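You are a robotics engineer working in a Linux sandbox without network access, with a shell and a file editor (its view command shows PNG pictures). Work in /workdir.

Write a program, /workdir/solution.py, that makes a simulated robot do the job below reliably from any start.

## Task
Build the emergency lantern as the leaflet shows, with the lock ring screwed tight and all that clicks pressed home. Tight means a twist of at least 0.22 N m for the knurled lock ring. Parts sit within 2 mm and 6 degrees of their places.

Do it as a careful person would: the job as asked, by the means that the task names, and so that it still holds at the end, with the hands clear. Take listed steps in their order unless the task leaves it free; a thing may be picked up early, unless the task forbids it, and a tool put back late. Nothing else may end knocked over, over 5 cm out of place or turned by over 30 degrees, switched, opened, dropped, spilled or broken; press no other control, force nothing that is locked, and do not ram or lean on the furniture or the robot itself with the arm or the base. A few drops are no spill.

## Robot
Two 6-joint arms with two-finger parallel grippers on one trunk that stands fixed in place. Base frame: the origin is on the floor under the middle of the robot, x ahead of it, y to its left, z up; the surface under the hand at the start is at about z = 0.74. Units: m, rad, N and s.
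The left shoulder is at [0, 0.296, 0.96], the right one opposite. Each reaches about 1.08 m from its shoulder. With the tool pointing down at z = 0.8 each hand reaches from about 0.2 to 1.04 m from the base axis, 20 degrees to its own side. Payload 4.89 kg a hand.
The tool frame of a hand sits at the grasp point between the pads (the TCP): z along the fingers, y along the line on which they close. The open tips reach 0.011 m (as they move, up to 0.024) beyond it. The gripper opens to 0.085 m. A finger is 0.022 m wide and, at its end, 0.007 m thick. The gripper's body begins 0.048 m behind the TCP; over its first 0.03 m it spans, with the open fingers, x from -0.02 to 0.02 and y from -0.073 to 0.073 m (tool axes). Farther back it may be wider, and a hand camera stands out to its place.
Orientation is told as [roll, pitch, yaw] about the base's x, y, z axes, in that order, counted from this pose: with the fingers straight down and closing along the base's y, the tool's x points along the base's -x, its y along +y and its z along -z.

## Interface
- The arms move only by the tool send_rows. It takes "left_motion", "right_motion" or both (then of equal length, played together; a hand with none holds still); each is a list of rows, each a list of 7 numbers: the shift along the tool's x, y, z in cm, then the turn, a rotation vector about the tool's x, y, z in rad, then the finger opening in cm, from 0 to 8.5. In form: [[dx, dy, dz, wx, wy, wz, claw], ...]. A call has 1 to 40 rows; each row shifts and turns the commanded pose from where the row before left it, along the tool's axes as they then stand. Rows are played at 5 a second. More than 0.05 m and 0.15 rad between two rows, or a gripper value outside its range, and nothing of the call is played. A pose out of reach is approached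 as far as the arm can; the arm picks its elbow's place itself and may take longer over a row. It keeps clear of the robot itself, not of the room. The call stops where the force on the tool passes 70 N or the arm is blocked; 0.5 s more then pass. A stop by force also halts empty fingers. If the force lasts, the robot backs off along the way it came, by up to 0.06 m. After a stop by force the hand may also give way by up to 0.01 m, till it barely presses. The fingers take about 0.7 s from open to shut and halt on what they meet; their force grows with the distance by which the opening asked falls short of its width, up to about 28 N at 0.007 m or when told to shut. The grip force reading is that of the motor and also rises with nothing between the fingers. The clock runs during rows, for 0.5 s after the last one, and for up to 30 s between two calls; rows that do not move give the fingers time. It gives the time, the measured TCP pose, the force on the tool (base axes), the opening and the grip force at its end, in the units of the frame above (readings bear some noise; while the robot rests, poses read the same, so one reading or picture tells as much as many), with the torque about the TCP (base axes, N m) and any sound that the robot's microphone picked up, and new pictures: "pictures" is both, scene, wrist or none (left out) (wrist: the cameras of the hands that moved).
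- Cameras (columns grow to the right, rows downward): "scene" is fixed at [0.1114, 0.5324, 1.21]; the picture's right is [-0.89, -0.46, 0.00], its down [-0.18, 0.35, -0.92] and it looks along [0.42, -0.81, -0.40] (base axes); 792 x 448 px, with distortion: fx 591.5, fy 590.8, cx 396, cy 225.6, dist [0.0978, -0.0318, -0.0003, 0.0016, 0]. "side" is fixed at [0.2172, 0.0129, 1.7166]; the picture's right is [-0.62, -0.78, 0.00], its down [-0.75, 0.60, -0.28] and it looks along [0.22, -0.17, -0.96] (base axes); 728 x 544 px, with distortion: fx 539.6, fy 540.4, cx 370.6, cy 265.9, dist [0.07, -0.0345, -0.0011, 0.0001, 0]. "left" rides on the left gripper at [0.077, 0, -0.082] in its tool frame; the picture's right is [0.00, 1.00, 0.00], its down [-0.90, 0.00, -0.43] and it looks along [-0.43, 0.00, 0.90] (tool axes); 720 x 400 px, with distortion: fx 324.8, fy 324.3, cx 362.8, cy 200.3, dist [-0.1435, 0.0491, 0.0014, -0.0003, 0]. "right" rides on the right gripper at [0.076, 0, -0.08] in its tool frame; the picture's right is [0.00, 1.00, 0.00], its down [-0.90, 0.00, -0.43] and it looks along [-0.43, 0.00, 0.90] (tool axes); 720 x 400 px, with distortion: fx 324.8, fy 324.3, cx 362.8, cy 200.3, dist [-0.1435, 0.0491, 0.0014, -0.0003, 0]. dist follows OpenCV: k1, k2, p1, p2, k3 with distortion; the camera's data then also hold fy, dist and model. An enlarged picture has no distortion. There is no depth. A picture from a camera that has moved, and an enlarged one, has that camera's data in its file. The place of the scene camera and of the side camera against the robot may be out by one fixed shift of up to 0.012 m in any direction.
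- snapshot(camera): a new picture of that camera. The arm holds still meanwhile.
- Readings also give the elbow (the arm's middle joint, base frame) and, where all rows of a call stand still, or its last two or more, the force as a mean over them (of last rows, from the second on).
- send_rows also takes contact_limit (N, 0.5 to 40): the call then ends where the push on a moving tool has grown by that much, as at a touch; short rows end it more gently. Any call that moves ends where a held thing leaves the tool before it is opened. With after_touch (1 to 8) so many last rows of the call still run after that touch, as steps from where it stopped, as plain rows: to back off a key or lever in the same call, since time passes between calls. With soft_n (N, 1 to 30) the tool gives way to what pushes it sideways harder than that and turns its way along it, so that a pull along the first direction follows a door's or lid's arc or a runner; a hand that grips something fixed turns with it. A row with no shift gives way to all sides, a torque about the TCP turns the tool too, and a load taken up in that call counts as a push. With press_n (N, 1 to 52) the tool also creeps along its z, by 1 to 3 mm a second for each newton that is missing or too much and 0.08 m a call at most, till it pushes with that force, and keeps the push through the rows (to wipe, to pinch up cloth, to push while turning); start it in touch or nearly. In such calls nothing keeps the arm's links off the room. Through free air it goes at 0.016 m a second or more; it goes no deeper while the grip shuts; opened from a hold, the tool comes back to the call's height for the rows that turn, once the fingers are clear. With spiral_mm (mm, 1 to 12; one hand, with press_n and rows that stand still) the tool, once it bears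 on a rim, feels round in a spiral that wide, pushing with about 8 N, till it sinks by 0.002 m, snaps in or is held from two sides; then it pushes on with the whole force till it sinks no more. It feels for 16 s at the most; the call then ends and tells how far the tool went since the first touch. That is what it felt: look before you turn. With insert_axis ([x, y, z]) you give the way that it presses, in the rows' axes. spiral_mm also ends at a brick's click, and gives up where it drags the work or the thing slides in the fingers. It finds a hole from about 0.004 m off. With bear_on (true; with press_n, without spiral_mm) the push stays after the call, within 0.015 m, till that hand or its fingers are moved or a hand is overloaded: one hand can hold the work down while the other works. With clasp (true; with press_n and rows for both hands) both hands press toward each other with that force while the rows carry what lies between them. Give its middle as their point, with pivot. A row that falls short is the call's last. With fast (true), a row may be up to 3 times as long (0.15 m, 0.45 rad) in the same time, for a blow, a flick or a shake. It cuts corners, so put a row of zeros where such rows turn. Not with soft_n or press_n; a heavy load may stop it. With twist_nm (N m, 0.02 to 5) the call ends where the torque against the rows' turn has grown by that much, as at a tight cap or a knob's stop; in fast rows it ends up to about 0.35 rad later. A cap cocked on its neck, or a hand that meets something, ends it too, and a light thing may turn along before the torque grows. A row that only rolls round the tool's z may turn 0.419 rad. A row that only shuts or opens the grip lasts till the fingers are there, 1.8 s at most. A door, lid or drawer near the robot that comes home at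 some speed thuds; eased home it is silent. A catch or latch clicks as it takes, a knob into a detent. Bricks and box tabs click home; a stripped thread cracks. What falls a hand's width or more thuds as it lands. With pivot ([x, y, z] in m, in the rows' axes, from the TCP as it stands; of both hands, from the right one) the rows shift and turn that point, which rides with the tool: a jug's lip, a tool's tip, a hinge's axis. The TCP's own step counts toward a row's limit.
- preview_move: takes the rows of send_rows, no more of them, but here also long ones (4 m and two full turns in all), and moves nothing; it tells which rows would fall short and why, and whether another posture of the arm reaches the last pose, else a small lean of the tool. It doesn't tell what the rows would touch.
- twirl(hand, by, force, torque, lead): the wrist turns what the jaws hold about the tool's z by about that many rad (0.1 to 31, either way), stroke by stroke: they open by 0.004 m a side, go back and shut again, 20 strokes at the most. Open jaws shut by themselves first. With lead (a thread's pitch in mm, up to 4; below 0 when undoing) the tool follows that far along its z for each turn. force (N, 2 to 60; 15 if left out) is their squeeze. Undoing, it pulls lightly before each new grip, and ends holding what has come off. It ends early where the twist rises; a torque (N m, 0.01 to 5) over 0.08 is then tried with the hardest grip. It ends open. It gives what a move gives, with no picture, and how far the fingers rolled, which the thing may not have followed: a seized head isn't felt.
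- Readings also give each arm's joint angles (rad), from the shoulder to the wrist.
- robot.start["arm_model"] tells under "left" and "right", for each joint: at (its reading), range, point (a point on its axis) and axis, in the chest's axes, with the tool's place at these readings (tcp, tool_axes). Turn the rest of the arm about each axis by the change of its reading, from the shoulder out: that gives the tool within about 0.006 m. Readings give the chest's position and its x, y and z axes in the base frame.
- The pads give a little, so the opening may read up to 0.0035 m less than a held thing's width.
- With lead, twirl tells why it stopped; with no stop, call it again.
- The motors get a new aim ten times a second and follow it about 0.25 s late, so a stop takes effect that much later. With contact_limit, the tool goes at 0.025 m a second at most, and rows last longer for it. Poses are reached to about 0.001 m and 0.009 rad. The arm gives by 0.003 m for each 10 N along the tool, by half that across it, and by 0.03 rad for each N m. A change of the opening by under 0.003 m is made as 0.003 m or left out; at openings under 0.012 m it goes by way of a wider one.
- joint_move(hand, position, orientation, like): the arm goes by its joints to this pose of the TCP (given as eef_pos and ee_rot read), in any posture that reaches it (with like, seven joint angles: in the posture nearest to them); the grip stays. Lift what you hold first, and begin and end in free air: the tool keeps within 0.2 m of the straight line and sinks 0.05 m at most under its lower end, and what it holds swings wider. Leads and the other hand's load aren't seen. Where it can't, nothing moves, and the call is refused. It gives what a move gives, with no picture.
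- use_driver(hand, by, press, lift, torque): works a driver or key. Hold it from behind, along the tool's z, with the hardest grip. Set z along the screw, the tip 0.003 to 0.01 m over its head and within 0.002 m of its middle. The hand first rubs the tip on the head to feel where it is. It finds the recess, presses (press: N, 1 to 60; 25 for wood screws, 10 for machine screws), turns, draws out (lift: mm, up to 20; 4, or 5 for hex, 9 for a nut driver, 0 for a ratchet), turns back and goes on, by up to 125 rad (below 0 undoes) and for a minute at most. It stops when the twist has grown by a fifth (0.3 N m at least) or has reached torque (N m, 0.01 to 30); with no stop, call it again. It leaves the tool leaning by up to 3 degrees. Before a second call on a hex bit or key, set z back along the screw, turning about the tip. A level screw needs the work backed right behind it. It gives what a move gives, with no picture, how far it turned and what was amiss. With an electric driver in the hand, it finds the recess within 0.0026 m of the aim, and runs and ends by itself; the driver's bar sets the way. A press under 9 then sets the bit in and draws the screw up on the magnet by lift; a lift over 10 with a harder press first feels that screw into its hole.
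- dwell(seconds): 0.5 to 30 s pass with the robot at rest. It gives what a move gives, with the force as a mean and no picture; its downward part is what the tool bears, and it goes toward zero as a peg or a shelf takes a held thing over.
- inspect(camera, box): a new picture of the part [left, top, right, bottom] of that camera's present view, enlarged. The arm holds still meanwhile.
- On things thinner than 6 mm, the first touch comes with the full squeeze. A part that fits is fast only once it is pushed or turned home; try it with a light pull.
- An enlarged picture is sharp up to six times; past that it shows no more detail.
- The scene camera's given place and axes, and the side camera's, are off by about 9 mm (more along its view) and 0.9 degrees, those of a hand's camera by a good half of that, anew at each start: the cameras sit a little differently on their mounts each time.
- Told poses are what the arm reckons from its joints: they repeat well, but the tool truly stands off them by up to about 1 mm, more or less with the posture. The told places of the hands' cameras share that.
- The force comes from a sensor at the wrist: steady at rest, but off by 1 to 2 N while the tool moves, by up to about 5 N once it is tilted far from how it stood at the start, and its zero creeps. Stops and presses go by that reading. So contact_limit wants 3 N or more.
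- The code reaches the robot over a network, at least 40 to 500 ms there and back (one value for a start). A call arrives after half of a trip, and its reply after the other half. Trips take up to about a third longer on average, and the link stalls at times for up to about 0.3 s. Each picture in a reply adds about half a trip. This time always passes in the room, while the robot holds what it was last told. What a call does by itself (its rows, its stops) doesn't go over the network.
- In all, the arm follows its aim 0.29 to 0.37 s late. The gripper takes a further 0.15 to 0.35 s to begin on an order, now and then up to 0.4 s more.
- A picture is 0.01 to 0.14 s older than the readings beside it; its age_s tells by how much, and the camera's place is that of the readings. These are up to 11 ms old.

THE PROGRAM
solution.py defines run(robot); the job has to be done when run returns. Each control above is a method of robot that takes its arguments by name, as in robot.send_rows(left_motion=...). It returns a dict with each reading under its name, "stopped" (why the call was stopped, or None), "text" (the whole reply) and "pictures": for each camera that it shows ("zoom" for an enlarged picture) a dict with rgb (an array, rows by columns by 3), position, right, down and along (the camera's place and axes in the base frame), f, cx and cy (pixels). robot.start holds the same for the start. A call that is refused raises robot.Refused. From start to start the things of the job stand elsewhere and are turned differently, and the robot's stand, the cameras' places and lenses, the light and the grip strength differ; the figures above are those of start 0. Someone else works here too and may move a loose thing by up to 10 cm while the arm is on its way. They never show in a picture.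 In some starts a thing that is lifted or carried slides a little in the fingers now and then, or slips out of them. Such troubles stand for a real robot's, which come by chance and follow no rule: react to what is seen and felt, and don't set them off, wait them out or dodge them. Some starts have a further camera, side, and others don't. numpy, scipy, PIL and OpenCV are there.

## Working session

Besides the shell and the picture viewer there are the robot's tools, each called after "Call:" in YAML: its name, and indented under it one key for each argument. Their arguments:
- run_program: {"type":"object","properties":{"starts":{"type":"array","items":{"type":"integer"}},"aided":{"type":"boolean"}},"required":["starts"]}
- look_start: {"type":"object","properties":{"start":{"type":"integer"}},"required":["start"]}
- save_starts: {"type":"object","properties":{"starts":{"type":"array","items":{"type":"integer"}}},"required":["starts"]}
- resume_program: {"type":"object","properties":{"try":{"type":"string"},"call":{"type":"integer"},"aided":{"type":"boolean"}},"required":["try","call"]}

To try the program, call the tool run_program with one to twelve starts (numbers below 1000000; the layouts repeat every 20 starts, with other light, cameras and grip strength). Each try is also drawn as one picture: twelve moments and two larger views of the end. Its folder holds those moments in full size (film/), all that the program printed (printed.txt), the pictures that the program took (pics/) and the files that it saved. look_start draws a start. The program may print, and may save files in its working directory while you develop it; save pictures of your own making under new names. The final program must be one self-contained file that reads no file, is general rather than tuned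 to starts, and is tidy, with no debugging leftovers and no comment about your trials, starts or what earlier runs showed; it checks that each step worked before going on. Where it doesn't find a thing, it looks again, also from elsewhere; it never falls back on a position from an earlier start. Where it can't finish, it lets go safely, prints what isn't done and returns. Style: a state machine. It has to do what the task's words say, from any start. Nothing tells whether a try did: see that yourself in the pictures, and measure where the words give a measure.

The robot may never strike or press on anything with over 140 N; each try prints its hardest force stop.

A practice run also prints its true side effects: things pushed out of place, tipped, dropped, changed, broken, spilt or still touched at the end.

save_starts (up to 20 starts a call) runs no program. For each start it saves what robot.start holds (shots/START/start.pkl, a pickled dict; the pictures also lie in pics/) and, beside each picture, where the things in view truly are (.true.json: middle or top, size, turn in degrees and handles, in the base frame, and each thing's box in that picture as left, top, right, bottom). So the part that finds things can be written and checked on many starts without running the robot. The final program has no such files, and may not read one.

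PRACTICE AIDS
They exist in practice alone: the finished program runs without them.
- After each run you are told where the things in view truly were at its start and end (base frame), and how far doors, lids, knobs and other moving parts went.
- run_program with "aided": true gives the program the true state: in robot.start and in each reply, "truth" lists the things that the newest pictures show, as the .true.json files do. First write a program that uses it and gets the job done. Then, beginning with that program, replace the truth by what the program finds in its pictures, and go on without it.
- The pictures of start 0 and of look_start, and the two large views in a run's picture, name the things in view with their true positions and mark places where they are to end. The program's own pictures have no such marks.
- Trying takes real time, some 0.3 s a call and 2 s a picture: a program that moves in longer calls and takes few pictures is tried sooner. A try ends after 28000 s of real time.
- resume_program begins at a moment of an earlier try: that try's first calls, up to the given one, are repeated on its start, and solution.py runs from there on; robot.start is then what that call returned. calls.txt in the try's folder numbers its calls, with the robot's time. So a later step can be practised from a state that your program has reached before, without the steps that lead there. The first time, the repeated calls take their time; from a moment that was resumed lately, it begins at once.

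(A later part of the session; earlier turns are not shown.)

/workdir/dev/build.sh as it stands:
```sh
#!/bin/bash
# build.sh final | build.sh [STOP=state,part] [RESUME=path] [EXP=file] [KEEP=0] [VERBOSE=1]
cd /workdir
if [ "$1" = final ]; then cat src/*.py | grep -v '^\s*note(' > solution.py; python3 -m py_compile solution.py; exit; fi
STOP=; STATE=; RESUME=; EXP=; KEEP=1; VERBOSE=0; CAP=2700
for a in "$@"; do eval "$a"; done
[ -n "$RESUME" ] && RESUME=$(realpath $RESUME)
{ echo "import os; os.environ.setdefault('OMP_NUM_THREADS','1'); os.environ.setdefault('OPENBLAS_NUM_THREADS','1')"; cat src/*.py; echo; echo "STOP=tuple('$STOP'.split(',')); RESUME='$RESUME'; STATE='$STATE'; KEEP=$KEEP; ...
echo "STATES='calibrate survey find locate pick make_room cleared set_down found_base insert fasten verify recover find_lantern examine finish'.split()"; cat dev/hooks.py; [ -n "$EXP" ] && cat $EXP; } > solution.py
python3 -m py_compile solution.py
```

```bash
cd /workdir && dev/build.sh final && awk '{l=length($0); if(l>120)a++; if(l>125)b++; if(l>130)c++; if(l>140)d++} END{print a,b,c,d,NR}' solution.py; awk 'length($0)>130 && $0 !~ /^ *note\(/ {print FILENAME":"FNR": "$0}' src/*.py
```

```text
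104 72 45 9 2178
src/b_shapes.py:99:         return loft(*[(rect(height - 2 * cut, depth - 2 * cut, radius - cut, -90.7), x) for cut, x in ends])[..., ::-1] * [1, 1, -1]
src/b_shapes.py:113:     outline = np.vstack([rect(22, 2 * length, 4.3, 0, tip - length)[:12], [(-11, tip - length), (11, tip - length)]]) - [0.55, 0.1]
src/b_table.py:32:         self.seat, self.entry, self.loose, self.gap = pose(np.array(self.seat) * MM), self.entry * MM, self.loose * MM, self.gap * MM
src/b_table.py:114:                              (wide & (beside > 0.3 * MM), 36 * MM), (wide & (beside > -5 * MM), 44 * MM), (off < 45 * MM, 52 * MM))
src/b_table.py:149: PANEL = dict(entry=30, zones=block_zones((0, 0, 16), (31, 7.2, 32)), rests=('bottom', 'front', 'back'), stands=('bottom', 'front', 'back'))
src/b_table.py:153:     Part('chassis', chassis_shape(), zones=((Y, (-26.1, 11, 18), (57.4, 25.4, 9.8)), *block_zones((36.1, 7, 21.5), (34.9, 30.8, 16.8)))),
src/b_table.py:154:     Part('battery', battery_shape(), 'chassis', (-26.1, 11, 13.1), 10, block_zones((0, 0, 17.9), (51.8, 19.7, 35.8)), stands=tuple(SIDES)),
src/b_table.py:157:     Part('relay', relay_shape(), 'chassis', (36.1, 7, 25), 17, block_zones((0, 0, 13), (27.8, 23.7, 26)), 2, FLANKS + ('bottom',), FLANKS, (26, 0), 6),
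src/b_table.py:172:     Part('handle', handle_shape(), 'deck', (0, 0, 8.1), 10, ((Y, (0, 0, 90.7), (67.3, 13.7, 11.6)), (X, (61.2, 0, 55), (7.6, 11.4, 60))), 2,
src/b_table.py:180: STANDS = (Mesh([(solid, None) for solid in (box(35, 15.5, 6, 20, -108, -70), box(18, 14, 6, 16, 120, -61.4), box(18, 14, 6, 16, 120, 61.4))]),
src/b_table.py:181:           Mesh([(solid, None) for solid in (box(30, 33, 6, 19.5, -95, -72.5), box(9, 7, 6, 20, -13, -19.5), box(9, 7, 6, 20, -13, -70.5),
src/c_vision.py:129:             maps = [np.float32(ramp(cv2.distanceTransform(np.uint8(creases @ way < 0.72), cv2.DIST_L2, 3), reach, 0)) for way in circle(1, n=8)]
src/c_vision.py:161:         self.toned = self.outline & np.array([tone == self.tone for tone in mesh.tones])[mesh.owner[mesh.sides[drawn, 0][k][seen]]]
src/c_vision.py:229:             sums += np.array([[found[chosen].sum(), chosen.sum()] for chosen in (edges.outline, ~edges.outline)]) * edges.spacing / scale
src/c_vision.py:268:         kept = np.r_[kept[across][::across.sum() // 150 + 1], kept[~across][::(~across).sum() // (10 + min(across.sum(), 150) // 3) + 1]]
src/c_vision.py:342:             trial = fit(pads, found @ pose(0.5 * MM * jolt[:3], turn(0.012 * jolt[3:])), views, frame, slack, reaches[1:], expected=tool)
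src/c_vision.py:387:             good += (seen * change / (change + 0.04) * (0.15 + 0.85 * inner[..., 3]) * (1 - self.part.telling * outer[..., 3])).sum(1)
src/c_vision.py:504:         for score, R, middle, (_, unturned, unmoved) in sorted(((*self.nudged(guess), guess) for guess in guesses), key=first, reverse=True):
src/c_vision.py:554:     """The pose of the dark line along which the leaflet stands on the table; the nearest that it may be, if that does not show."""
src/c_vision.py:555:     poses = np.array([pose(gap + [x, 0, 0], turn(yaw * UP)) for x in np.arange(0.16, 0.23, MM) for yaw in np.arange(-0.24, 0.25, 0.016)])
src/d_arm.py:22:     THICKNESS = np.array([75, 70, 75, 60, 60, 55, 48, 42]) * MM  # how far the arm stands out round each of the points along its links
src/e_bench.py:74:         i, j = (np.clip(((points[..., k] - float(self.corner[k])) / MM + 0.5).astype(np.int32), 0, self.heights.shape[k] - 1) for k in (0, 1))
src/e_bench.py:152:         snagged = sum(3. * ((norm((tools - T)[:, :3, 3]) < 0.012) & (abs((tools * T)[:, :3, 1:3].sum(1)).min(1) > 0.95)) for T in terrain.snags)
src/e_bench.py:170:             tools, extra, gaps = self.tools[ways[chosen], grips[chosen]], np.full(chosen.sum(), np.inf), np.full(chosen.sum(), -1.)
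src/e_bench.py:175:                     left = left[self.terrain.clears(shifted(tools[left], back * way_out(tools[left])), fingers, beside, below * MM)]
src/e_bench.py:206:         spots = spots[(abs(self.terrain.room(spots[:, None] + footprint @ np.eye(2, 3), 2)).max(1) < MM) & (spots[:, 2] < BOARD_TOP + MM)]
src/e_bench.py:207:         room = sum(self.terrain.room(spots, margin) > -8 * MM for margin in (25, 35, 45, 60, 75)) - 6 * norm(spots - self.bench.gap)
src/e_bench.py:230:                 return Plan(self.arms[arms[0]], grip, self.widths[grips[0]], gap, origin, goal @ inverse(grip), room, purpose, total.min())
src/e_bench.py:244:             turns = [lying(side, k * np.pi / 4) for side in part.stands for k in range(1 if (part.ways, side) == (ROUND, 'bottom') else 8)]
src/e_bench.py:262:         tipped = [turn(angle * turn(k * np.pi / 4 * UP) @ flattest(T)) @ T[:3, :3] for k in range(8) for angle in (0.8, 1.4, 1.75, 2.05)]
src/e_bench.py:263:         for R in sorted([part.level(T), T[:3, :3], *tipped], key=part.steadiness, reverse=True) if np.isfinite(here.bounds).any() else ():
src/e_bench.py:264:             plans = [self.between(here, self.holds(part.placed(spot, turn(yaw * UP) @ R)), 'shift') for spot in spots for yaw in range(6)]
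src/f_workshop.py:85:         views = self.scan(self.right, right, (0, -1.57)) + self.scan(self.right, middle, (-0.6, 1)) + self.scan(self.left, left, (0, 1.57))
src/f_workshop.py:86:         bench.boards = [Search(BOARD, views, []).fitted(T, (8, 4, 2, 1), [0.01, 0.01, 0.5 * MM, 0.001, 0.001, 0.05])[1] for T in bench.boards]
src/f_workshop.py:91:             score, T = self.search(PARTS[name], views).within(centre[:2] - [0.19, 0.21], centre[:2] + [0.18, 0.21], PARTS[name].rests)[0]
src/f_workshop.py:104:         for centre, reach in ((last, 0.14), *((centre, 0.21) for centre in sorted(others, key=lambda centre: norm(centre - last)))):
src/f_workshop.py:109:         """The likeliest (score, T) of a loose part in an area: in its seat, lying as usual or any other way, or on the lantern."""
src/f_workshop.py:113:         tops = [bench.poses[name][2, 3] + height for name, height in (('chassis', 0.016), ('shell', 0.052), ('deck', 0.012)) if name in bench.built]
src/f_workshop.py:174:         """Poses from which the hand's camera sees a part close up, from sides as different as can be; the first one shows its face."""
src/f_workshop.py:181:         costs = np.array([0.5 * (0.35 - lean) + 4 * back + 2 * abs(aside) for _, lean, back, aside in options]) + (sight.min(1) < 0)
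src/f_workshop.py:246:         tools = np.array([shifted(hover, 0.05 * UP + x * ahead + y * aside) for y in (0, -0.06, 0.06) for x in (-0.03, 0.02, -0.07, 0.06)])
src/f_workshop.py:266:             search, frame, slack = self.search(part, [view]), view.tool @ pose(0.012 * UP), (0.12 * MM, 0.15 * MM, 0.08 * MM, 0.002, 0.003, 0.002)
src/f_workshop.py:370:                  for tools in options for arm in self.arms if terrain.reachable(arm, np.vstack([tools, raised(tools, 0.06)])).all()]
src/f_workshop.py:452:         score, T = max((score + 0.15, T), *(search.fitted(raised(expected, rise), (4, 2, 1, 0.5)) for rise in (0, 5 * MM)), key=first)
src/g_machine.py:78:         distances = {name: norm((T - bench.poses[self.part.name])[:3, 3]) for name, T in bench.poses.items() if name not in bench.built}
```

```bash
cd /workdir && cat src/c_vision.py
```

```text
# ---------------------------------------------------------------- pictures

JOLTS = np.random.default_rng(0).normal(size=(12, 6))
ANY_TURNS = Rotation.from_quat(np.random.default_rng(0).normal(size=(1200, 4))).as_matrix()


def lookup(image, uv):
    """The image's values at pixel positions (..., 2)."""
    flat = np.asarray(uv, np.float32).reshape(-1, 2)
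    padded = np.vstack([flat, np.zeros((256 - len(flat) % 256, 2), np.float32)]).reshape(-1, 256, 2)
    values = cv2.remap(image, padded, None, cv2.INTER_LINEAR, borderMode=cv2.BORDER_REPLICATE)
    return values.reshape(-1, *image.shape[2:])[:len(flat)].reshape(uv.shape[:-1] + image.shape[2:])


def ramp(x, start, end):
    return np.clip((x - start) / (end - start), 0, 1)


def tone_share(tone, colours):
    """How well colours (logarithmic, with the table's grey as zero) agree with a tone."""
    red, green, blue = np.moveaxis(colours, -1, 0)
    light, warm, yellowish = colours.max(-1), red - green, green - blue
    plain = ramp(abs(warm), 0.3, 0.18) * ramp(abs(yellowish), 0.5, 0.3)
    return {
        'green': lambda: ramp(warm, -0.08, -0.25) * ramp(yellowish, 0.05, 0.2),
        'blue': lambda: ramp(yellowish, -0.1, -0.22),
        'red': lambda: ramp(warm, 0.16, 0.28) * ramp(warm - yellowish, -0.12, 0.02),
        'orange': lambda: ramp(warm, 0.2, 0.33) * ramp(yellowish - warm, -0.15, 0.02),
        'yellow': lambda: ramp(yellowish - abs(warm), 0.2, 0.42) * ramp(warm, 0.4, 0.28) * ramp(warm, -0.2, -0.08),
        'wood': lambda: ramp(yellowish, 0.08, 0.16) * ramp(warm, 0.03, 0.07) * ramp(warm, 0.3, 0.22) * ramp(light, -0.9, -0.6),
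        'dark': lambda: ramp(light, -0.3, -0.65) * np.maximum(plain, ramp(light, -1.1, -1.4)),
        'metal': lambda: ramp(light, -0.85, -0.5) * ramp(warm, 0.3, 0.2),
        'label': lambda: ramp(light, -0.9, -0.6) * ramp(yellowish, -0.2, -0.08),
        'grey': lambda: ramp(light, -1.1, -0.7) * ramp(abs(yellowish), 0.3, 0.15) * plain,
        'white': lambda: ramp(light, -0.6, -0.3) * ramp(abs(yellowish), 0.26, 0.14) * plain,
        None: lambda: ramp(light, -1.1, -0.7) * ramp(abs(warm), 0.35, 0.25),
    }[tone]()


class View:
    """A picture of a hand camera, with the hand's pose at the time and what it held."""

    def __init__(self, rgb, f, centre, tool, width, camera, held=()):
        self.rgb, self.f, self.centre, self.tool, self.camera = rgb, f, np.array(centre), tool, camera
        self.pose = tool @ camera.mount
        self.from_room = inverse(self.pose)
        self.hand = [(gripper_mesh(round(width / MM)), tool), *held]
        self.size = np.array(rgb.shape[1::-1])
        self.maps = {}

    @property
    def range(self):
        """How far off the table is in the middle of the picture."""
        ray = self.pose[:3, :3] @ np.r_[(self.size / 2 - self.centre) / self.f, 1]
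        return (self.pose[2, 3] - TABLE) / max(-ray[2], 0.3)

    def pixels(self, points):
        return points[..., :2] / np.maximum(points[..., 2:], 1e-3) * self.f + self.centre

    def project(self, points):
        return self.pixels(apply(self.from_room, points))

    def scale(self, point):
        """Pixels a metre at that point."""
        return self.f / max(self.from_room[2, :3] @ point + self.from_room[2, 3], 0.02)

    def inside(self, uv, margin=0):
        return ((uv > margin) & (uv < self.size - 1 - margin)).all(-1)

    def shows(self, point, radius):
        return self.inside(self.project(point), -radius * self.scale(point))

    def colours(self, blur):
        if blur not in self.maps:
            smooth = cv2.GaussianBlur(self.rgb.astype(np.float32), (0, 0), blur)
            self.maps[blur] = np.log((smooth + 12) / np.float32(self.camera.grey + 12))
        return self.maps[blur]

    def clear_of(self, things):
        """A map that is 1 where none of the things shows."""
        mask = np.ones(self.rgb.shape[:2], np.uint8)
        for corners in np.clip(self.pixels(self.faces(things)), -1e4, 1e4).round().astype(np.int32):
            cv2.fillConvexPoly(mask, corners, 0)
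        mask[[0, -1]] = mask[:, [0, -1]] = 0
        return cv2.erode(mask, np.ones((7, 7), np.uint8)).astype(np.float32)

    def faces(self, things):
        """The triangles of the things that face the camera, in its frame."""
        found = [np.zeros((0, 3, 3))]
        for mesh, T in things:
            relative = self.from_room @ T
            corners = apply(relative, mesh.points)[mesh.triangles[mesh.fronts(inverse(relative)[:3, 3])[mesh.triangle_face]]]
            found.append(corners[corners[..., 2].min(1) > 0.01])
        return np.concatenate(found)

    def depths(self, uv, faces):
        """How far ahead the nearest of the faces is at each pixel position."""
        result = np.full(len(uv), np.inf)
        if not len(uv):
            return result
        uv, corners = np.float32(uv), np.float32(self.pixels(faces))
        low, high = corners.min(1), corners.max(1)
        near = np.flatnonzero(((high > uv.min(0)) & (low < uv.max(0))).all(1))
        (u, v), (left, top), (right, bottom) = uv.T[..., None], low[near].T.copy(), high[near].T.copy()
        i, j = np.nonzero((u > left) & (u < right) & (v > top) & (v < bottom))
        spokes = corners[near[j]] - uv[i, None]
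        a, b = spokes[:, [1, 2, 0]], spokes[:, [2, 0, 1]]
        shares = a[..., 0] * b[..., 1] - a[..., 1] * b[..., 0]
        area = shares.sum(1)
        within = (shares * area[:, None] >= 0).all(1) & (abs(area) > 1e-3)
        np.minimum.at(result, i[within], area[within] / (shares[within] / faces[near[j[within]], :, 2]).sum(1))
        return result

    def hidden(self, points, faces, margin=0.4 * MM):
        """Which of the points, in the camera's frame, lie behind one of the faces."""
        return self.depths(self.pixels(points), faces) < points[:, 2] - margin

    def creases(self):
        """A map of the edges in the picture: vectors at twice the edge's angle, of length up to 1 on its crest."""
        smooth = cv2.GaussianBlur(np.float32(self.rgb), (0, 0), 1.5)
        du, dv = (cv2.Sobel(smooth, -1, *order, scale=1 / 8) for order in ((1, 0), (0, 1)))
        uu, vv, uv = ((a * b).mean(2) for a, b in ((du, du), (dv, dv), (du, dv)))
        return np.dstack([uu - vv, 2 * uv]) / (cv2.dilate(uu + vv, np.ones((5, 5), np.uint8)) + 1.5 ** 2)[..., None]

    def nearness(self, reach):
        """Eight maps, one for each direction, of how near such an edge is, less what is usual thereabouts."""
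        if ('near', reach) not in self.maps:
            creases = self.creases()
            maps = [np.float32(ramp(cv2.distanceTransform(np.uint8(creases @ way < 0.72), cv2.DIST_L2, 3), reach, 0)) for way in circle(1, n=8)]
            self.maps['near', reach] = np.array([near - 0.5 * cv2.blur(near, (4 * reach + 1,) * 2) for near in maps])
        return self.maps['near', reach]


class Edges:
    """Points along those edges of a shape that a view shows."""

    def __init__(self, view, mesh, T, blockers=(), most=400):
        self.view = view
        relative = view.from_room @ T
        corners = apply(relative, mesh.points)
        fronts = mesh.fronts(inverse(relative)[:3, 3])[mesh.sides]
        drawn = (fronts[:, 0] != fronts[:, 1]) | (mesh.sharp & fronts[:, 0])
        ends = corners[mesh.edges[drawn]]
        spans = view.pixels(ends[:, 1]) - view.pixels(ends[:, 0])
        total = np.cumsum(norm(spans))
        self.spacing = max(4, total[-1] / most)
        at = np.arange(min(self.spacing, total[-1]) / 2, total[-1], self.spacing)
        k = np.searchsorted(total, at)
        points = ends[k, 1] + (ends[k, 0] - ends[k, 1]) * ((total[k] - at) / norm(spans[k]))[:, None]
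        normals = unit(spans[k]) @ [[0, -1], [1, 0]]
        aside = np.column_stack([normals, 0 * at]) * points[:, 2:] / view.f
        own, others = view.faces([(mesh, T)]), view.faces(blockers)
        seen = view.inside(view.pixels(points), 4)
        for offset, faces in ((4, others), (-4, others), (0, own)):
            seen[seen] = ~view.hidden((points + offset * aside)[seen], faces)
        ahead, behind = (view.hidden(9 * (points + offset * aside)[seen], own) for offset in (1.5, -1.5))
        self.points = apply(inverse(relative), points[seen])
        self.normals = np.where((ahead & ~behind)[:, None], -normals[seen], normals[seen])
        self.outline = ahead != behind
        self.tone = mesh.tones[0]
        self.toned = self.outline & np.array([tone == self.tone for tone in mesh.tones])[mesh.owner[mesh.sides[drawn, 0][k][seen]]]

    def spill(self, T, pixels):
        """For each point of the outline, how much the shape's tone still shows just outside it."""
        outside = self.view.project(apply(T, self.points)) + pixels * self.normals
        return self.outline * tone_share(self.tone, lookup(self.view.colours(0.7), outside))

    def match(self, T, reach):
        """For each point, how many pixels off the likeliest step in colour lies, and how clear it is."""
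        step = max(1., reach / 10)
        image = self.view.colours(round(max(0.7, 0.6 * step) * 2 + 0.6) / 2 - 0.3)
        offsets = np.arange(-np.ceil(reach / step) - 2, np.ceil(reach / step) + 2.5) * step
        lines = self.view.project(apply(T, self.points))[:, None] + self.normals[:, None] * offsets[:, None]
        along = 1.5 * step * self.normals[:, None, ::-1] * [-1, 1]
        colours = lookup(image, np.stack([lines - along, lines, lines + along])).mean(0)
        change = norm(colours[:, 2:] - colours[:, :-2])
        before, here, after = change[:, :-2], change[:, 1:-1], change[:, 2:]
        peak = (here >= before) & (here > after)
        offsets = offsets[2:-2] + step / 2 * (before - after) / np.where(peak, before - 2 * here + after - 1e-9, -np.inf)
        clarity = peak * here ** 2 / (here ** 2 + 0.12 ** 2)
        tones = tone_share(self.tone, colours)
        tones = np.where(self.toned[:, None], 0.5 + 0.5 * tones[:, :-4] - 0.3 * tones[:, 4:], 1)
        best = np.argmax(tones * clarity * np.sqrt(np.minimum(here, 1)) * np.exp(-0.5 * (offsets / (0.6 * reach)) ** 2), 1)
        return offsets[np.arange(len(best)), best], clarity[np.arange(len(best)), best]


def fit(mesh, T, views, frame, slack, reaches, blockers=lambda view: (), expected=None):
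    """Moves a shape until its edges lie on those in the pictures.

    slack says how far it may be off the expected pose, along and about the axes of frame;
    reaches say how far off an edge is looked for, round by round.
    """
    expected = T if expected is None else expected
    change, stiffness = twist(inverse(frame) @ T @ inverse(expected) @ frame), 1 / np.square(slack)
    for reach in reaches:
        sets = [edges for edges in (Edges(view, mesh, T, blockers(view)) for view in views) if len(edges.points) > 8]
        for _ in range(3):
            matrix, pull = np.diag(stiffness), -stiffness * change
            for edges in sets:
                view, points = edges.view, apply(T, edges.points)
                scale, seen = view.scale(points.mean(0)), apply(view.from_room, points)
                pixels = max(reach * scale, 2.)
                offsets, clarity = edges.match(T, pixels)
                weights = clarity * np.maximum(0, 1 - (offsets / pixels) ** 2) ** 2 * np.where(edges.outline, 1, 0.6)
                weights *= min(1, 150 / len(points)) / (0.5 * pixels) ** 2
                slope = np.column_stack([edges.normals, -(edges.normals * seen[:, :2]).sum(1) / seen[:, 2]])
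                slope = (slope * view.f / seen[:, 2:]) @ view.pose[:3, :3].T @ frame[:3, :3]
                rows = np.column_stack([slope, np.cross(apply(inverse(frame), points) - change[:3], slope)])
                # Blur makes an outline look wider or narrower; that swell is left free.
                swell = (weights * edges.outline) @ np.column_stack([rows, offsets, edges.outline])
                share = swell[:6] / (swell[7] + 1 / (0.5 + 0.05 * MM * scale) ** 2)
                matrix += rows.T @ (rows * weights[:, None]) - np.outer(share, swell[:6])
                pull += rows.T @ (weights * offsets) - share * swell[6]
            change = change + np.linalg.solve(matrix, pull)
            T = frame @ pose(change[:3], turn(change[3:])) @ inverse(frame) @ expected
    return T


def edge_support(mesh, T, views, blockers=lambda view: (), tolerance=0.6 * MM, telling=0):
    """The shares of a shape's outline and of its inner edges that the pictures bear out, then the lengths of the two."""
    sums = np.zeros((2, 2))
    for view in views:
        edges = Edges(view, mesh, T, blockers(view))
        if len(edges.points):
            scale = view.scale(apply(T, mesh.middle))
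            pixels = max(tolerance * scale, 1.3)
            offsets, clarity = edges.match(T, 1.5 * pixels)
            found = clarity * np.exp(-0.5 * (offsets / pixels) ** 2) - telling * edges.spill(T, 3 * pixels)
            sums += np.array([[found[chosen].sum(), chosen.sum()] for chosen in (edges.outline, ~edges.outline)]) * edges.spacing / scale
    return *(sums[:, 0] / np.maximum(sums[:, 1], 1e-6)), *sums[:, 1]


def tone_support(mesh, T, views, blockers):
    """How well the pictures show the tones that the shape should show; each tone counts."""
    points, faces = mesh.spots
    sums = {}
    for view in views:
        relative = view.from_room @ T
        seen = apply(relative, points)
        slant = (unit(inverse(relative)[:3, 3] - points) * mesh.normals[faces]).sum(1)
        shown = (slant > 0.15) & view.inside(view.pixels(seen), 2)
        shown[shown] = ~view.hidden(seen[shown], view.faces([(mesh, T), *blockers(view)]), 0.03 * MM)
        for tone in set(mesh.tones) - {None}:
            chosen = shown & np.array([tone == other for other in mesh.tones])[mesh.owner[faces]]
            shares = tone_share(tone, lookup(view.colours(0.7), view.pixels(seen[chosen])))
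            sums[tone] = sums.get(tone, 0) + np.array([shares @ slant[chosen], slant[chosen].sum()])
    if not sums:
        return 0.9
    good, total = np.array(list(sums.values())).T
    return np.sqrt(total) @ (good / (total + 1e-9)) / (np.sqrt(total).sum() + 1e-9)


class Imprint:
    """The edges that a part shows to the camera of the hand that holds it, to tell later whether it has slid."""

    def __init__(self, view, thing, blockers):
        creases = view.creases()
        strength = norm(creases)
        crest = (strength > 0.55) & (strength > 0.97 * cv2.dilate(strength, np.ones((3, 3), np.uint8)))
        uv = np.argwhere(crest & (view.clear_of([thing]) == 0))[:, ::-1]
        uv = uv[::len(uv) // 600 + 1]
        around = np.array([[0, 0], [1, 0], [-1, 0], [0, 1], [0, -1]])
        own, others = (np.min([view.depths(uv + reach * step, faces) for step in around], 0)
                       for faces, reach in ((view.faces([thing]), 2.5), (view.faces(blockers), 7)))
        kept = np.flatnonzero(own < others)
        # A slide shows at the edges that run across the picture, so those come first.
< truncated lines 267-325 >
...n(shifts), 4))
        for view in views:
            edges = Edges(view, pads, tool, most=300)
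            tip = edges.points[:, 2] > tip_of(WIDE_OPEN) - 3 * MM
            free = edges.outline & (tip | (abs(edges.points[:, 1]) < 44 * MM) & (edges.points[:, 2] > -20 * MM))
            points, groups = edges.points[free], np.eye(4)[(2 * tip + (edges.points[:, 1] > 0))[free]]
            uv, out = view.pixels(apply(inverse(frame) @ tool, points) + shifts[:, None]), 7 * edges.normals[free]
            light = view.colours(4).max(2)
            scores += np.clip(lookup(light, uv + out) - lookup(light, uv - out), -0.5, 0.7) @ (groups / (groups.sum(0) + 1))
        scores = scores.min(1) + scores.mean(1)
        support, found = 0, tool
        slack, reaches = np.repeat([0.01, 0.012], 3), np.array([1.6, 0.9, 0.5, 0.3]) * MM
        for depth in np.arange(-24, 25, 4) * MM:
            shift = shifts[np.argmax(np.where(abs(shifts[:, 2] - depth) < 2.1 * MM, scores, -np.inf))]
            trial = fit(pads, pose(frame[:3, :3] @ shift) @ tool, views, frame, slack, reaches, expected=tool)
            support, found = max((support, found), (edge_support(pads, trial, views, tolerance=0.25 * MM)[0], trial), key=first)
        for jolt in JOLTS:
            trial = fit(pads, found @ pose(0.5 * MM * jolt[:3], turn(0.012 * jolt[3:])), views, frame, slack, reaches[1:], expected=tool)
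            support, found = max((support, found), (edge_support(pads, trial, views, tolerance=0.25 * MM)[0], trial), key=first)
        self.mount = inverse(found) @ frame
        return support


# ---------------------------------------------------------------- finding parts

class Search:
    """Looks for one part in a set of views, among things whose places are known."""

    def __init__(self, part, views, others, coarseness=1):
        self.part, self.views, self.others = part, views, others
        self.grid = coarseness * np.clip(0.06 * part.mesh.radius, 2.4 * MM, 8 * MM)

    def blockers(self, view):
        return [thing for thing in view.hand + self.others if thing[0] is not self.part.mesh]

    @cached_property
    def layers(self):
        """For each view: its colours with the part's tone as a fourth channel, and where nothing known is in the way."""
        found = []
        for view in self.views:
            blur = float(np.clip(round(view.f / view.range * self.grid * 0.7) / 2, 1, 5))
            colours = view.colours(blur)
            found.append((view, np.dstack([colours, tone_share(self.part.tone, colours)]), view.clear_of(self.blockers(view))))
        return found

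    def outline_scores(self, R, centres, layers):
        """How well the part's outline shows with its middle at each of the centres, which lie close together."""
        good, total = np.zeros(len(centres)), np.full(len(centres), 12.)
        middle = centres.mean(0)
        for view, layer, clear in layers:
            hull = cv2.convexHull(view.project(self.part.hull @ R.T + middle).astype(np.float32))[:, 0]
            spans = np.vstack([hull[1:], hull[:1]]) - hull
            ends = np.cumsum(norm(spans))
            at = np.arange(0.5, 30, dtype=np.float32) / 30 * ends[-1]
            k = np.searchsorted(ends, at)
            along = unit(spans[k])
            shifts = np.float32(view.project(centres) - view.project(middle))
            points = (hull[k] + spans[k] - along * (ends[k] - at)[:, None]).ravel() + np.tile(shifts, 30)
            out = np.float32(along[:, ::-1] * [1, -1] * 0.7 * self.grid * view.scale(middle)).ravel()
            inner, outer, seen = (cv2.remap(image, uv.reshape(-1, 30, 2), None, cv2.INTER_NEAREST)
                                  for image, uv in ((layer, points - out), (layer, points + out), (clear, points)))
            change = cv2.transform(np.square(inner - outer), np.array([[1., 1, 1, 0]]))
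            good += (seen * change / (change + 0.04) * (0.15 + 0.85 * inner[..., 3]) * (1 - self.part.telling * outer[..., 3])).sum(1)
            total += seen.sum(1)
        return good / total

    def edge_scores(self, R, centres, layers):
        """The same by all of its edges and their directions alone, for a part that is as grey as the table."""
        good, total = np.zeros(len(centres)), np.full(len(centres), 30.)
        middle = centres.mean(0)
        T = pose(middle, R) @ pose(-self.part.middle)
        for view, _, clear in layers:
            edges = Edges(view, self.part.mesh, T, most=130)
            uv = view.project(apply(T, edges.points)) + (view.project(centres) - view.project(middle))[:, None]
            u, v = np.clip(uv + 0.5, 0, view.size - 1).astype(int).T
            ways = np.round(np.arctan2(*edges.normals.T[::-1]) * 8 / np.pi).astype(int)[:, None] % 8
            seen = clear[v, u] * np.where(edges.outline, 1.5, 0.7)[:, None]
            good += (seen * view.nearness(int(1.3 * self.grid * view.f / view.range))[ways, v, u]).sum(0)
            total += seen.sum(0)
        return 1.5 * good / total

    def scores(self, *arguments):
        return (self.outline_scores if self.part.telling else self.edge_scores)(*arguments)

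    def layers_at(self, point):
        return [entry for entry in self.layers if entry[0].shows(point, 0.5 * self.part.mesh.radius)]

    def likely_cells(self, cells):
        """Those of a grid of places where the part's tone shows in most views."""
        present = np.zeros(cells.shape[:2], np.float32)
        for height in self.part.size[2] * np.array([0.15, 0.5, 0.95]):
            sums = np.zeros((2, *present.shape))
            for view, layer, clear in self.layers:
                uv = view.project(cells + height * UP)
                sums += lookup(clear, uv) * np.array([lookup(layer, uv)[..., 3], np.ones(present.shape)])
            present = np.maximum(present, sums[0] / (sums[1] + 0.3))
        gap = int(norm(self.part.mesh.cloud()[:, :2]).min() / self.grid) + 2
        return cv2.dilate(np.uint8(present > 0.55 - self.part.telling / 4), np.ones((2 * gap + 1, 2 * gap + 1), np.uint8)) > 0

    def guesses(self, low, high, ground, rests, count):
        """The best (score, rotation, middle) of the part lying level anywhere in an area."""
        x, y = np.meshgrid(np.arange(low[0], high[0], self.grid), np.arange(low[1], high[1], self.grid))
        cells = np.dstack([x, y, np.full(x.shape, ground)])
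        cells = cells[self.likely_cells(cells)]
        tiles = (cells[:, :2] - low[:2]) // (25 * self.grid) @ [1, 100]
        found = []
        for tile in np.unique(tiles):
            layers = self.layers_at(cells[tiles == tile].mean(0) + self.part.middle)
            for R in self.part.level_turns(rests):
                centres = cells[tiles == tile] + self.part.height_lying(R) * UP
                scores = self.scores(R, centres, layers)
                found.append((scores.max(), R, centres[np.argmax(scores)]))
        kept = []
        for guess in sorted(found, key=first, reverse=True):
            near = [other for other in kept if norm(other[2] - guess[2]) < 0.6 * self.part.mesh.radius]
            if len(kept) < count and len(near) < 3 and all(np.trace(other[1].T @ guess[1]) < 2.8 for other in near):
                kept.append(guess)
        return kept

    def nudged(self, guess):
        """Improves a guess by leaning, turning and shifting it in small steps."""
        shifts = np.mgrid[-2:3, -2:3, -1:2].reshape(3, -1).T * 1.5 * MM
        step = min(0.12, 4 * MM / self.part.mesh.radius)
        layers = self.layers_at(guess[2])
        for _ in range(4):
            _, R, middle = before = guess
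            for change in np.vstack([np.zeros(3), np.eye(3), -np.eye(3)]) * step:
                scores = self.scores(turn(change) @ R, middle + shifts, layers)
                guess = max(guess, (scores.max() - 0.002, turn(change) @ R, middle + shifts[np.argmax(scores)]), key=first)
            if guess is before:
                break
        return guess

    def judged(self, T):
        """(score, T): how well the pictures bear out the part at T."""
        mesh, views = self.part.mesh, self.showing(T)
        outline, inner, length, _ = edge_support(mesh, T, views, self.blockers, telling=self.part.telling)
        lowest = apply(T, mesh.points)[:, 2].min()
        likely = ramp(length, 0, 5 * mesh.radius) * ramp(lowest, TABLE - 15 * MM, TABLE - 3 * MM)
        likely *= 1 if self.part.rest_of(T) in self.part.rests else 0.92
        return likely * (0.6 * outline + 0.4 * inner) * (0.1 + 0.9 * tone_support(mesh, T, views, self.blockers)), T

    def outline(self, T):
        return edge_support(self.part.mesh, T, self.views, self.blockers)[0]

    def showing(self, T):
        return [view for view in self.views if view.shows(apply(T, self.part.middle), 0.6 * self.part.mesh.radius)]

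    def fitted(self, T, reaches=(2.5, 1.3, 0.7), slack=np.repeat([4 * MM, 0.1], 3)):
        frame = pose(apply(T, self.part.middle))
        return self.judged(fit(self.part.mesh, T, self.showing(T), frame, slack, np.array(reaches) * MM, self.blockers))

    def turned_right(self, T, rests=tuple(SIDES), bias=0.03):
        """(score, T) for the likeliest of the ways round that look alike from afar; the way that T is round has a bias."""
        trials, ranks = [self.fitted(T @ alike) for alike in self.part.lookalikes if self.part.rest_of(T @ alike) in rests], []
        for score, trial in trials:
            outline, inner, length, more = edge_support(self.part.mesh, trial, self.showing(trial), self.blockers, 0.35 * MM)
            ranks.append(score + outline + (inner - 0.35) * more / (length + MM) + bias * self.part.same_way(T, trial, 0.5))
        return trials[np.argmax(ranks)] if trials else (0, T)

    def levelled(self, T):
        """The part lying level on the table or on a board, about where T has it."""
        middle = apply(T, self.part.middle)
        return [self.part.placed(np.r_[middle[:2], height], self.part.level(T)) for height in (TABLE, BOARD_TOP)]

    def polished(self, best):
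        """Fits again from poses close by, as a fit can catch on the wrong one of two parallel edges."""
        part, angle = self.part, min(0.12, 2.5 * MM / self.part.mesh.radius)
        for jolt in JOLTS[:8]:
            T = best[1] @ pose(part.middle + MM * jolt[:3], turn(angle * jolt[3:])) @ pose(-part.middle)
            best = max(best, self.fitted(T, (1.8, 1, 0.6)), key=first)
        score, T = self.turned_right(best[1])
        best = best if part.same_way(T, best[1], 0.5) and score < best[0] else (score, T)
        level = [self.fitted(T, (2, 1, 0.6), [4 * MM, 4 * MM, 2 * MM, 0.003, 0.003, 0.08]) for T in self.levelled(best[1])]
        return max([best] + [(score + 0.025, T) for score, T in level], key=first)

    def refined(self, guesses, rests, most):
        """Fits the part to some of the guesses; gives (score, T) for each, the best first."""
        part, found, tried = self.part, [(0, None)], []
        for score, R, middle, (_, unturned, unmoved) in sorted(((*self.nudged(guess), guess) for guess in guesses), key=first, reverse=True):
            starts = [pose(at, turned) @ pose(-part.middle) for at, turned in ((middle, R), (unmoved, unturned))]
            if len(tried) == most or score < 0.7 * found[0][0] or any(part.alike(starts[0], T) for T in tried):
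                continue
            tried.append(starts[0])
            score, T = max((self.fitted(T, (3, 1.5)) for T in starts), key=first)
            if score > 0.45 * found[0][0]:
                score, T = self.turned_right(T, rests)
            found = sorted(found + [(score * (0.5 if part.overlaps(T, self.others) else 1), T)], key=first, reverse=True)
        return found

    def within(self, low, high, rests, ground=TABLE + 4 * MM):
        """The sightings (score, T) of the part lying about level in an area, the best first."""
        return self.refined(self.guesses(low, high, ground, rests, 12), rests, 7)

    def around(self, point):
        """The best (score, T) close to a point, with the part lying or leaning any way."""
        part, coarse = self.part, Search(self.part, self.views, self.others, 1.8 if self.part.telling else 1.2)
        cells, layers = point + np.mgrid[-4:5, -4:5, -4:5].reshape(3, -1).T * coarse.grid, coarse.layers_at(point)
        guesses, kept = [], []
        for R in [*part.level_turns(tuple(SIDES)), *ANY_TURNS[:400 if part.ways == ROUND else None]]:
            scores = coarse.scores(R, cells, layers) * ramp(cells[:, 2] - part.height_lying(R), TABLE - 8 * MM, TABLE)
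            guesses.append((scores.max(), R, cells[np.argmax(scores)]))
        for guess in sorted(guesses, key=first, reverse=True):
            if len(kept) < 20 and not any(part.same_way(guess[1], other[1], 0.25) for other in kept):
                kept.append(guess)
        return self.refined([(0, *coarse.nudged(guess)[1:]) for guess in kept], tuple(SIDES), 8)[0]


def boards_in(views):
    """The poses of the two wooden parts boards, the right one first, or None."""
    step = 5 * MM
    x, y = np.mgrid[0.2:1.2:step, -0.8:0.6:step]
    cells = np.dstack([x, y, np.full(x.shape, BOARD_TOP)])
    wood = np.max([lookup(tone_share('wood', view.colours(1.5)), view.project(cells)) * view.inside(view.project(cells))
                   for view in views], 0).astype(np.float32)
    yaws, scores = np.arange(-0.5, 0.51, 0.025), []
    for yaw in yaws:
        beyond = (abs(np.moveaxis(np.mgrid[-42:43, -42:43], 0, -1) * step @ turn(yaw * UP)[:2, :2]) - BOARD.size[:2] / 2).max(-1)
        kernel = np.select([beyond < 0, beyond < 0.025], [1, -1]) / (beyond < 0).sum()
        scores.append(cv2.filter2D(wood, -1, kernel, borderType=cv2.BORDER_CONSTANT))
    scores, boards = np.array(scores), []
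    while len(boards) < 2 and scores.max() > 0.4:
        k, i, j = np.unravel_index(np.argmax(scores), scores.shape)
        boards.append(pose([x[i, j], y[i, j], TABLE], turn(yaws[k] * UP)))
        scores[:, norm(cells - cells[i, j]) < 0.25] = 0
    return sorted(boards, key=lambda T: T[1, 3]) if len(boards) == 2 else None


def leaflet_in(views, gap):
    """The pose of the dark line along which the leaflet stands on the table; the nearest that it may be, if that does not show."""
    poses = np.array([pose(gap + [x, 0, 0], turn(yaw * UP)) for x in np.arange(0.16, 0.23, MM) for yaw in np.arange(-0.24, 0.25, 0.016)])
    lines = np.array([[[x, y, 0] for y in np.linspace(-0.16, 0.1, 24)] for x in (-4 * MM, 0, 5 * MM)])
    points, sums = np.array([apply(T, lines) for T in poses]), np.zeros((2, len(poses)))
    for view in views:
        uv = view.project(points)
        (before, on, beyond), seen = lookup(view.colours(1).max(2), uv).swapaxes(0, 1), lookup(view.clear_of(view.hand), uv[:, 1])
        sums += [(seen * np.clip(np.minimum(before, beyond) - on, -0.3, 0.3)).sum(1), seen.sum(1)]
    darkness = sums[0] / (sums[1] + 12)
    return poses[np.argmax(darkness)] if darkness.max() > 0.08 else pose(gap + [0.165, 0, 0])
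```

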